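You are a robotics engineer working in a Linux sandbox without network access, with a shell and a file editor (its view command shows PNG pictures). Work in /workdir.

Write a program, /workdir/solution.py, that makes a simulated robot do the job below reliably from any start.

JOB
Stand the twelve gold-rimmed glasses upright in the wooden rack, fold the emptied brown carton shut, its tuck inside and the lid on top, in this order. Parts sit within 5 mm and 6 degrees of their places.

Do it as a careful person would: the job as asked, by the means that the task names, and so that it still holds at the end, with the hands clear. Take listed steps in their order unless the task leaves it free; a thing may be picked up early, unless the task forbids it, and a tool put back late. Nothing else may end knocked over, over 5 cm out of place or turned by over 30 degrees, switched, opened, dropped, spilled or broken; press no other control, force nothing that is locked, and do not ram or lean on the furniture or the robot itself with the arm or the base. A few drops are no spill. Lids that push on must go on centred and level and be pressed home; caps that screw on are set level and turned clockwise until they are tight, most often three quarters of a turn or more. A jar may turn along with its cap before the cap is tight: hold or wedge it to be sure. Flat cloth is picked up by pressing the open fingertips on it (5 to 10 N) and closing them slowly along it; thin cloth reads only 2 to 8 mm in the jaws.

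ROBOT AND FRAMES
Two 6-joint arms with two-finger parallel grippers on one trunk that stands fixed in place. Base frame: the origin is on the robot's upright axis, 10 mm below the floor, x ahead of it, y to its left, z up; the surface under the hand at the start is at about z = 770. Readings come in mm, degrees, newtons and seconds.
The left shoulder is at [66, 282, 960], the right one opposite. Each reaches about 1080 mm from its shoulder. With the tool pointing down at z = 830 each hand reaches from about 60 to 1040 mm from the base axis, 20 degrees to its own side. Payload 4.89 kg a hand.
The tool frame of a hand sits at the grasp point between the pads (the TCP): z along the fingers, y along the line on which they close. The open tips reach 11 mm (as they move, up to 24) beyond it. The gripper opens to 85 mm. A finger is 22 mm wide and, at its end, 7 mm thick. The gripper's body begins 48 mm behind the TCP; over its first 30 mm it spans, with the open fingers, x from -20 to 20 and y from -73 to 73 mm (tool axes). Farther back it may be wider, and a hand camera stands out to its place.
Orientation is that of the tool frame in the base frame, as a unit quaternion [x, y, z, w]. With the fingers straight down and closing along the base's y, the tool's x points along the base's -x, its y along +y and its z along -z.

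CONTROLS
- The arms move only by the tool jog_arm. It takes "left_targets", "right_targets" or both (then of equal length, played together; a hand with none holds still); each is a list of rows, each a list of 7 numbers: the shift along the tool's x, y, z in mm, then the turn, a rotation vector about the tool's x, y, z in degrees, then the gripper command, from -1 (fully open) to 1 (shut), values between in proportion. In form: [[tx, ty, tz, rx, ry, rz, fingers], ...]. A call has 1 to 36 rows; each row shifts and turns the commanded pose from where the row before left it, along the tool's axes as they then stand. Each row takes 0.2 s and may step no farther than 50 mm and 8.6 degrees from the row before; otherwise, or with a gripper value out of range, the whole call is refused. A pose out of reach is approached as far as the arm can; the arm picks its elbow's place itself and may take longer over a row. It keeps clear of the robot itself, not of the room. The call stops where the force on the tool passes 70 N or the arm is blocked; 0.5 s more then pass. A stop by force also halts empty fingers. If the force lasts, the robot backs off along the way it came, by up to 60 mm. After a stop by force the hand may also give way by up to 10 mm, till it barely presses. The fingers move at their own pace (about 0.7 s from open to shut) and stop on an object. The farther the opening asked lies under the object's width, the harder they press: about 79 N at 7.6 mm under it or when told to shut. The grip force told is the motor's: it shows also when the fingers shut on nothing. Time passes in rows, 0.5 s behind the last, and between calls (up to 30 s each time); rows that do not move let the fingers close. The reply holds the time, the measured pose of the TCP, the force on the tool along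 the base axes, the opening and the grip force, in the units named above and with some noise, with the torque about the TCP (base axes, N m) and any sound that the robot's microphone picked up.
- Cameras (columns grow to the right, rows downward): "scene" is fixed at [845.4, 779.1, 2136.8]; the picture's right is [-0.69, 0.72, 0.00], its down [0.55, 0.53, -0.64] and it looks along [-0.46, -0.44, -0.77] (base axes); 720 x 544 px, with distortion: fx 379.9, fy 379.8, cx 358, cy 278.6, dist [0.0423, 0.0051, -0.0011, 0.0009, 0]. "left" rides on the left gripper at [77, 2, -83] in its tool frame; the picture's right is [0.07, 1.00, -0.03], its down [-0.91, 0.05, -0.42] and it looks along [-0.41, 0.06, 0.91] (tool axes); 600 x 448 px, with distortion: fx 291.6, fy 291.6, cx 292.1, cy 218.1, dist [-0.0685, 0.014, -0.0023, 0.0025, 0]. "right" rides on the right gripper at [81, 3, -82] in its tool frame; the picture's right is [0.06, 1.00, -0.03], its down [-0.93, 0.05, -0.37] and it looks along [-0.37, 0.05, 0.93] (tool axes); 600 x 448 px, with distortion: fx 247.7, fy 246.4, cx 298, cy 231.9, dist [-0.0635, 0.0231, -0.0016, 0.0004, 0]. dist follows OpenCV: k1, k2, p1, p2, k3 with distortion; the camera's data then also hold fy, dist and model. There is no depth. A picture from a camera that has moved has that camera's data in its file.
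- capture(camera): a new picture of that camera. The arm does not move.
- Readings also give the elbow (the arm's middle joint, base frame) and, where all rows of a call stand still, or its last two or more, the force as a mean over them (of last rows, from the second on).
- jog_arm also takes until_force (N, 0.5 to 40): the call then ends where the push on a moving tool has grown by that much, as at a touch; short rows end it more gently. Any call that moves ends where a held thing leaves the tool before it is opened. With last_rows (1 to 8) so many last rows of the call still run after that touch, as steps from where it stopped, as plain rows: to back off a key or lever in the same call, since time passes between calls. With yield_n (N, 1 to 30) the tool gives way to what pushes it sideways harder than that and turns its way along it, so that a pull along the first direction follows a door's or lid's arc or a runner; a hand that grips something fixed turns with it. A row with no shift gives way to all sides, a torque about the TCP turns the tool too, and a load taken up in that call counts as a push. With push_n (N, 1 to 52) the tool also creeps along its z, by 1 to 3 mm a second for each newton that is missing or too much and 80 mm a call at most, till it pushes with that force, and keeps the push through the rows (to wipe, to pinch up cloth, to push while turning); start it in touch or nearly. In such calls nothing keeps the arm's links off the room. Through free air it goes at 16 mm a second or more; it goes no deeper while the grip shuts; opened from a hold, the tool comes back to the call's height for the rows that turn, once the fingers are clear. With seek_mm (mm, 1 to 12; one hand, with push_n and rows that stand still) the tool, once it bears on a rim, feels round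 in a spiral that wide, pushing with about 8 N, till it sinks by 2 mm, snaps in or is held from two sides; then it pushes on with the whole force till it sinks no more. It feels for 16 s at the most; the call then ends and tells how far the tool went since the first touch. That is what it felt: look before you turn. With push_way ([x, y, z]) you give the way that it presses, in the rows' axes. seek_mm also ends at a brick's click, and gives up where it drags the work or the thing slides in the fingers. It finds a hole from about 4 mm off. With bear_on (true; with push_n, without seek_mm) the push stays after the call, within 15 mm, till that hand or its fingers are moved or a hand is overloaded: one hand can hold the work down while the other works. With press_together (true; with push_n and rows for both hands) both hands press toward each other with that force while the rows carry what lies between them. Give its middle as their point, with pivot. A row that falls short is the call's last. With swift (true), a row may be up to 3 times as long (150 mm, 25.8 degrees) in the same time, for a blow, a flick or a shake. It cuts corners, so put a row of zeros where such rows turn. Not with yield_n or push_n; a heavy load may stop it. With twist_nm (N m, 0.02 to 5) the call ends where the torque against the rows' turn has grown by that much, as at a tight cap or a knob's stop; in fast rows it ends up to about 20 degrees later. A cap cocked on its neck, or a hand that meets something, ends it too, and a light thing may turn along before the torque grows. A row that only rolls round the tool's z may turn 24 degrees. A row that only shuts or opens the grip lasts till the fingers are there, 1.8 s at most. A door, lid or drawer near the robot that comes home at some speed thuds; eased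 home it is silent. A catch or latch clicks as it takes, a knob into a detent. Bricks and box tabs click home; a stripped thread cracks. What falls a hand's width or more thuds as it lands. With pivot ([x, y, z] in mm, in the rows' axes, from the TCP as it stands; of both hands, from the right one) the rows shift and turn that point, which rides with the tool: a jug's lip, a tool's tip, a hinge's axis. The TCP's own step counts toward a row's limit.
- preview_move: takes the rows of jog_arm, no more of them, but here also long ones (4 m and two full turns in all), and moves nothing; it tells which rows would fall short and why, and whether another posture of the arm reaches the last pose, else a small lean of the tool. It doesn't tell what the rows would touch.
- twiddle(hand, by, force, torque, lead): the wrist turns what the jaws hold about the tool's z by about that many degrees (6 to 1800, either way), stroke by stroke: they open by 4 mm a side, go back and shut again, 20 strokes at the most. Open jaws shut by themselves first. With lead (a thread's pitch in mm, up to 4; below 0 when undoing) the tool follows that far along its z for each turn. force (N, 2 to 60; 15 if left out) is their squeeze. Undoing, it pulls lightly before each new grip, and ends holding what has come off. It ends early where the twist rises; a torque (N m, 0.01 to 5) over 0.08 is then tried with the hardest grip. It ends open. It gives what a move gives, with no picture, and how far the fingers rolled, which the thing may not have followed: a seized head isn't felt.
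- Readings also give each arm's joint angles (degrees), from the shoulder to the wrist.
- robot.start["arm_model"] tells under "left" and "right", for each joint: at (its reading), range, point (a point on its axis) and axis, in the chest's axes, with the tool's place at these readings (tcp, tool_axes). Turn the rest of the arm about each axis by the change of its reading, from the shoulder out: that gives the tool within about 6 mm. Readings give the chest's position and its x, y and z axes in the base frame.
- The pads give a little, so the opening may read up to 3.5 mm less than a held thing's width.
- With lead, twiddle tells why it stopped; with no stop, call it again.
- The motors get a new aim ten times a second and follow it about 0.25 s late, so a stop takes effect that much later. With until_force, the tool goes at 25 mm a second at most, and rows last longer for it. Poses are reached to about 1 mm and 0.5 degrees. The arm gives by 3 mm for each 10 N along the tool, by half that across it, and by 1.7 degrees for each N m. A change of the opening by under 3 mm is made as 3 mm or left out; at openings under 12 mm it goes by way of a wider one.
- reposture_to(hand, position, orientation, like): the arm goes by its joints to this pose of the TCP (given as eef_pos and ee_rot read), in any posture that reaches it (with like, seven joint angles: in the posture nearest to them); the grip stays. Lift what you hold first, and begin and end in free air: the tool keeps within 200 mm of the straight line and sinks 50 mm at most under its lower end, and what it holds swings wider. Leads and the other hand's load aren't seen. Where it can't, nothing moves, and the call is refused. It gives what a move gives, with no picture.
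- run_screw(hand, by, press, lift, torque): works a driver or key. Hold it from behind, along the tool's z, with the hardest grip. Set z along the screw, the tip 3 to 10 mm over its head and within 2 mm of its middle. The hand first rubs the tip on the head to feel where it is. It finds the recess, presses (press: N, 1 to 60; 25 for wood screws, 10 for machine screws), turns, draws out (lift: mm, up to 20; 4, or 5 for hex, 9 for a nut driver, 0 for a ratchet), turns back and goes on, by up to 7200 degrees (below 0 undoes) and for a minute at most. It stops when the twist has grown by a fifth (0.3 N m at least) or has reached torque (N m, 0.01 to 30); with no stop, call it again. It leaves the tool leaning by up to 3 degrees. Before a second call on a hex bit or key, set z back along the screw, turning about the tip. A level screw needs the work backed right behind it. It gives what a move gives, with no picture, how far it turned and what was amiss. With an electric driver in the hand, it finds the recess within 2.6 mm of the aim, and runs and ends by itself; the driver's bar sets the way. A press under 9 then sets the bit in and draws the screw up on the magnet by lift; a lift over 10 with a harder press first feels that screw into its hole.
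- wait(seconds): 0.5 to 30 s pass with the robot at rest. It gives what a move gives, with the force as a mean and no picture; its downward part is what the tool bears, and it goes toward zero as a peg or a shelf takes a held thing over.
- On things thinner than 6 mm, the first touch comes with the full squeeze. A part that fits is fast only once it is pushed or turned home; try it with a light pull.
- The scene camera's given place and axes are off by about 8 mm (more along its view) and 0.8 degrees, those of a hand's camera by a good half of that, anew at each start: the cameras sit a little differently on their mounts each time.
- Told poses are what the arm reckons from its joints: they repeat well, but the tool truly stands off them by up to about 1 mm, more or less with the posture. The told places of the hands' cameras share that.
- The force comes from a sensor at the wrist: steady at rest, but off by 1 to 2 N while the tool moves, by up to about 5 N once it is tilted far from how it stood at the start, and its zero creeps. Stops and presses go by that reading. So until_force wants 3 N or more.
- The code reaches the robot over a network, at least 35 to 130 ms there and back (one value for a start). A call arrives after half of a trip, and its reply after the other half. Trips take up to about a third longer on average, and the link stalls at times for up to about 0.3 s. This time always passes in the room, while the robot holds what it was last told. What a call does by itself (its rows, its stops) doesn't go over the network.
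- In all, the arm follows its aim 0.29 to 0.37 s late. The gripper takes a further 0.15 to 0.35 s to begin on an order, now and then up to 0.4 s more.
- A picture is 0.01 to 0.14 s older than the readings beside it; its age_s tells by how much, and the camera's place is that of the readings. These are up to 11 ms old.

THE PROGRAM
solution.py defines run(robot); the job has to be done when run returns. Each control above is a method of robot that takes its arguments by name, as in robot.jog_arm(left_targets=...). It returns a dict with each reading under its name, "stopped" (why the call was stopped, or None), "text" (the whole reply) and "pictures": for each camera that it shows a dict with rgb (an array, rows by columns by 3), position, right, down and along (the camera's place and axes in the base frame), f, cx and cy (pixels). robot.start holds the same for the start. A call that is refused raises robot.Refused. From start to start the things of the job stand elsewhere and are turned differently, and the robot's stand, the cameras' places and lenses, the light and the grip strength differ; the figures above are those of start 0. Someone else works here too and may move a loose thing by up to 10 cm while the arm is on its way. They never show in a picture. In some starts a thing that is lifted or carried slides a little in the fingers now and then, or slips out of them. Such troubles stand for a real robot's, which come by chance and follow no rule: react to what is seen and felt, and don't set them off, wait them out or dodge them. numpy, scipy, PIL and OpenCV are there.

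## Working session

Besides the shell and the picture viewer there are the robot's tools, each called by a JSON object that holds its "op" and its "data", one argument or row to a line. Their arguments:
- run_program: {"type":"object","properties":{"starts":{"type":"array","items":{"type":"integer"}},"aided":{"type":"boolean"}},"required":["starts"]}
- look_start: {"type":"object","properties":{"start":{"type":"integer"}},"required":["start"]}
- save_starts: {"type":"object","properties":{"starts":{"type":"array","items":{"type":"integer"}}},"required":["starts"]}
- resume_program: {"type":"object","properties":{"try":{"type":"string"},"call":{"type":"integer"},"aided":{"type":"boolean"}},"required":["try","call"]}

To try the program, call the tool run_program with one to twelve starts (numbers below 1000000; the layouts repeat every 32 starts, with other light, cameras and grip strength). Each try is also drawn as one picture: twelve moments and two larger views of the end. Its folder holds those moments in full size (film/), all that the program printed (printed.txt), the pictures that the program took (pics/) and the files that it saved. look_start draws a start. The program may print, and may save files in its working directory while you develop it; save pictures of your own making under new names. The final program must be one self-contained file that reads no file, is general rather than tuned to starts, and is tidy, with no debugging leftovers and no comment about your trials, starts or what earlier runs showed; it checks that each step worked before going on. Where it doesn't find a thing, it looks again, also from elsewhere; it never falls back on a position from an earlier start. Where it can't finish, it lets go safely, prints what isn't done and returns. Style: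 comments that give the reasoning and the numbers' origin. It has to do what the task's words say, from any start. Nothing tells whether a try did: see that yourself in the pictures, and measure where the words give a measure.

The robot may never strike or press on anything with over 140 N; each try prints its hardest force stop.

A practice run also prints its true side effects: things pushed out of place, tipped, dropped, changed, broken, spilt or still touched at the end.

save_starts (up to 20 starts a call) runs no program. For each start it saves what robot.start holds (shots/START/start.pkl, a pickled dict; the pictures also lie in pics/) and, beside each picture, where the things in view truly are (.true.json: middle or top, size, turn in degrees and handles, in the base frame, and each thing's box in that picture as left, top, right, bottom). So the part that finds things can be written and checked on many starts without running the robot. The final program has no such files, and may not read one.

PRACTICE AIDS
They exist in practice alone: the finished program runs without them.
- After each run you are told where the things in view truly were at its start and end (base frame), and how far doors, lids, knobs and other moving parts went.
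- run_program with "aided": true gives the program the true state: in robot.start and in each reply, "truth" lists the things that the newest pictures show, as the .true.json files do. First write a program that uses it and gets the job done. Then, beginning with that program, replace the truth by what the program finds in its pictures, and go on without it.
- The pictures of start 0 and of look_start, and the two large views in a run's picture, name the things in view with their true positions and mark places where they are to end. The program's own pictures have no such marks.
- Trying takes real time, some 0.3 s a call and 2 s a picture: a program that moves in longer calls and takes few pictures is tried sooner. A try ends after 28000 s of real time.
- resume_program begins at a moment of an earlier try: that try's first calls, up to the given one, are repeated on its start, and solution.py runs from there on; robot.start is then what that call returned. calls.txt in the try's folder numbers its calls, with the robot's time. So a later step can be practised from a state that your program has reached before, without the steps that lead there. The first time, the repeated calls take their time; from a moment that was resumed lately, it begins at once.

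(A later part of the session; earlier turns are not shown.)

View /workdir/v/a.png

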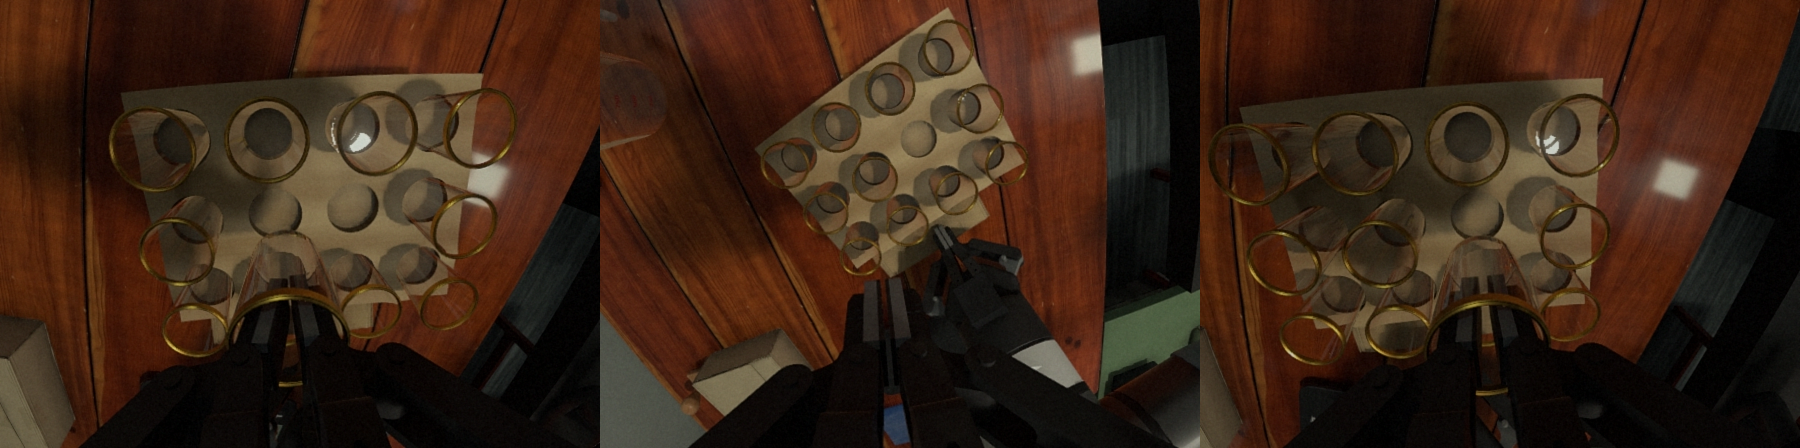

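```bash
cd /workdir && python3 - <<'E'
import cv2,numpy as np
cv2.imwrite('v/a.png',np.hstack([cv2.imread(f'runs/137_start252/pics/{n}_right.png') for n in (406,422,450)]))
E
```

```text
(no output)
```

View /workdir/v/a.png

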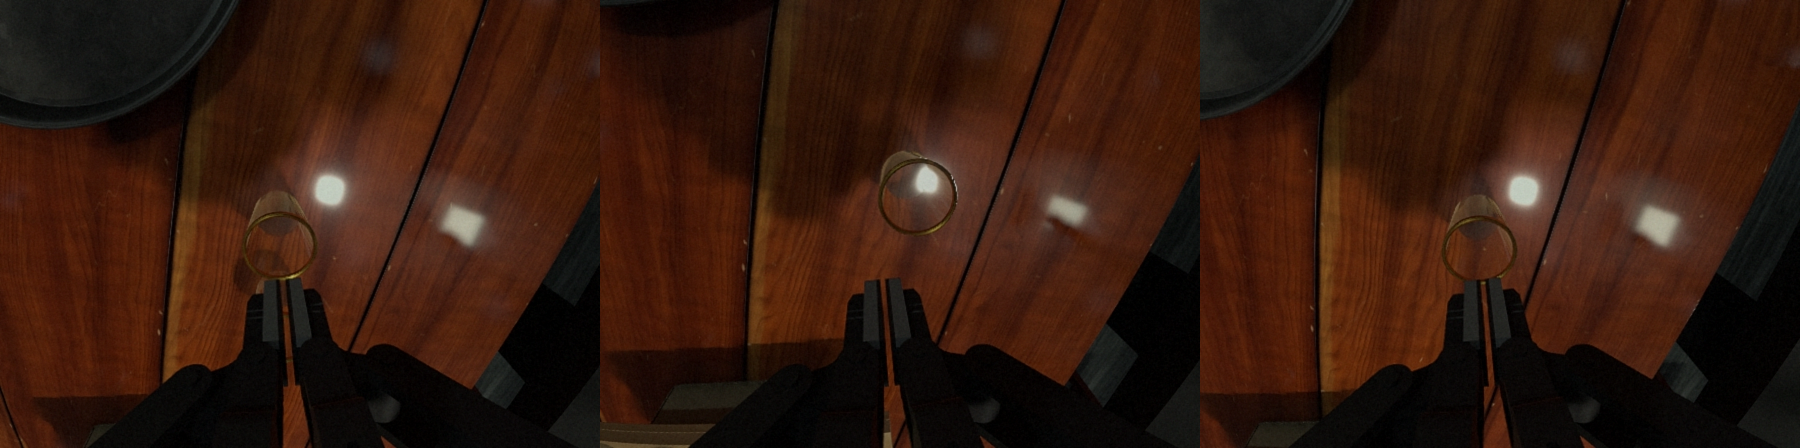

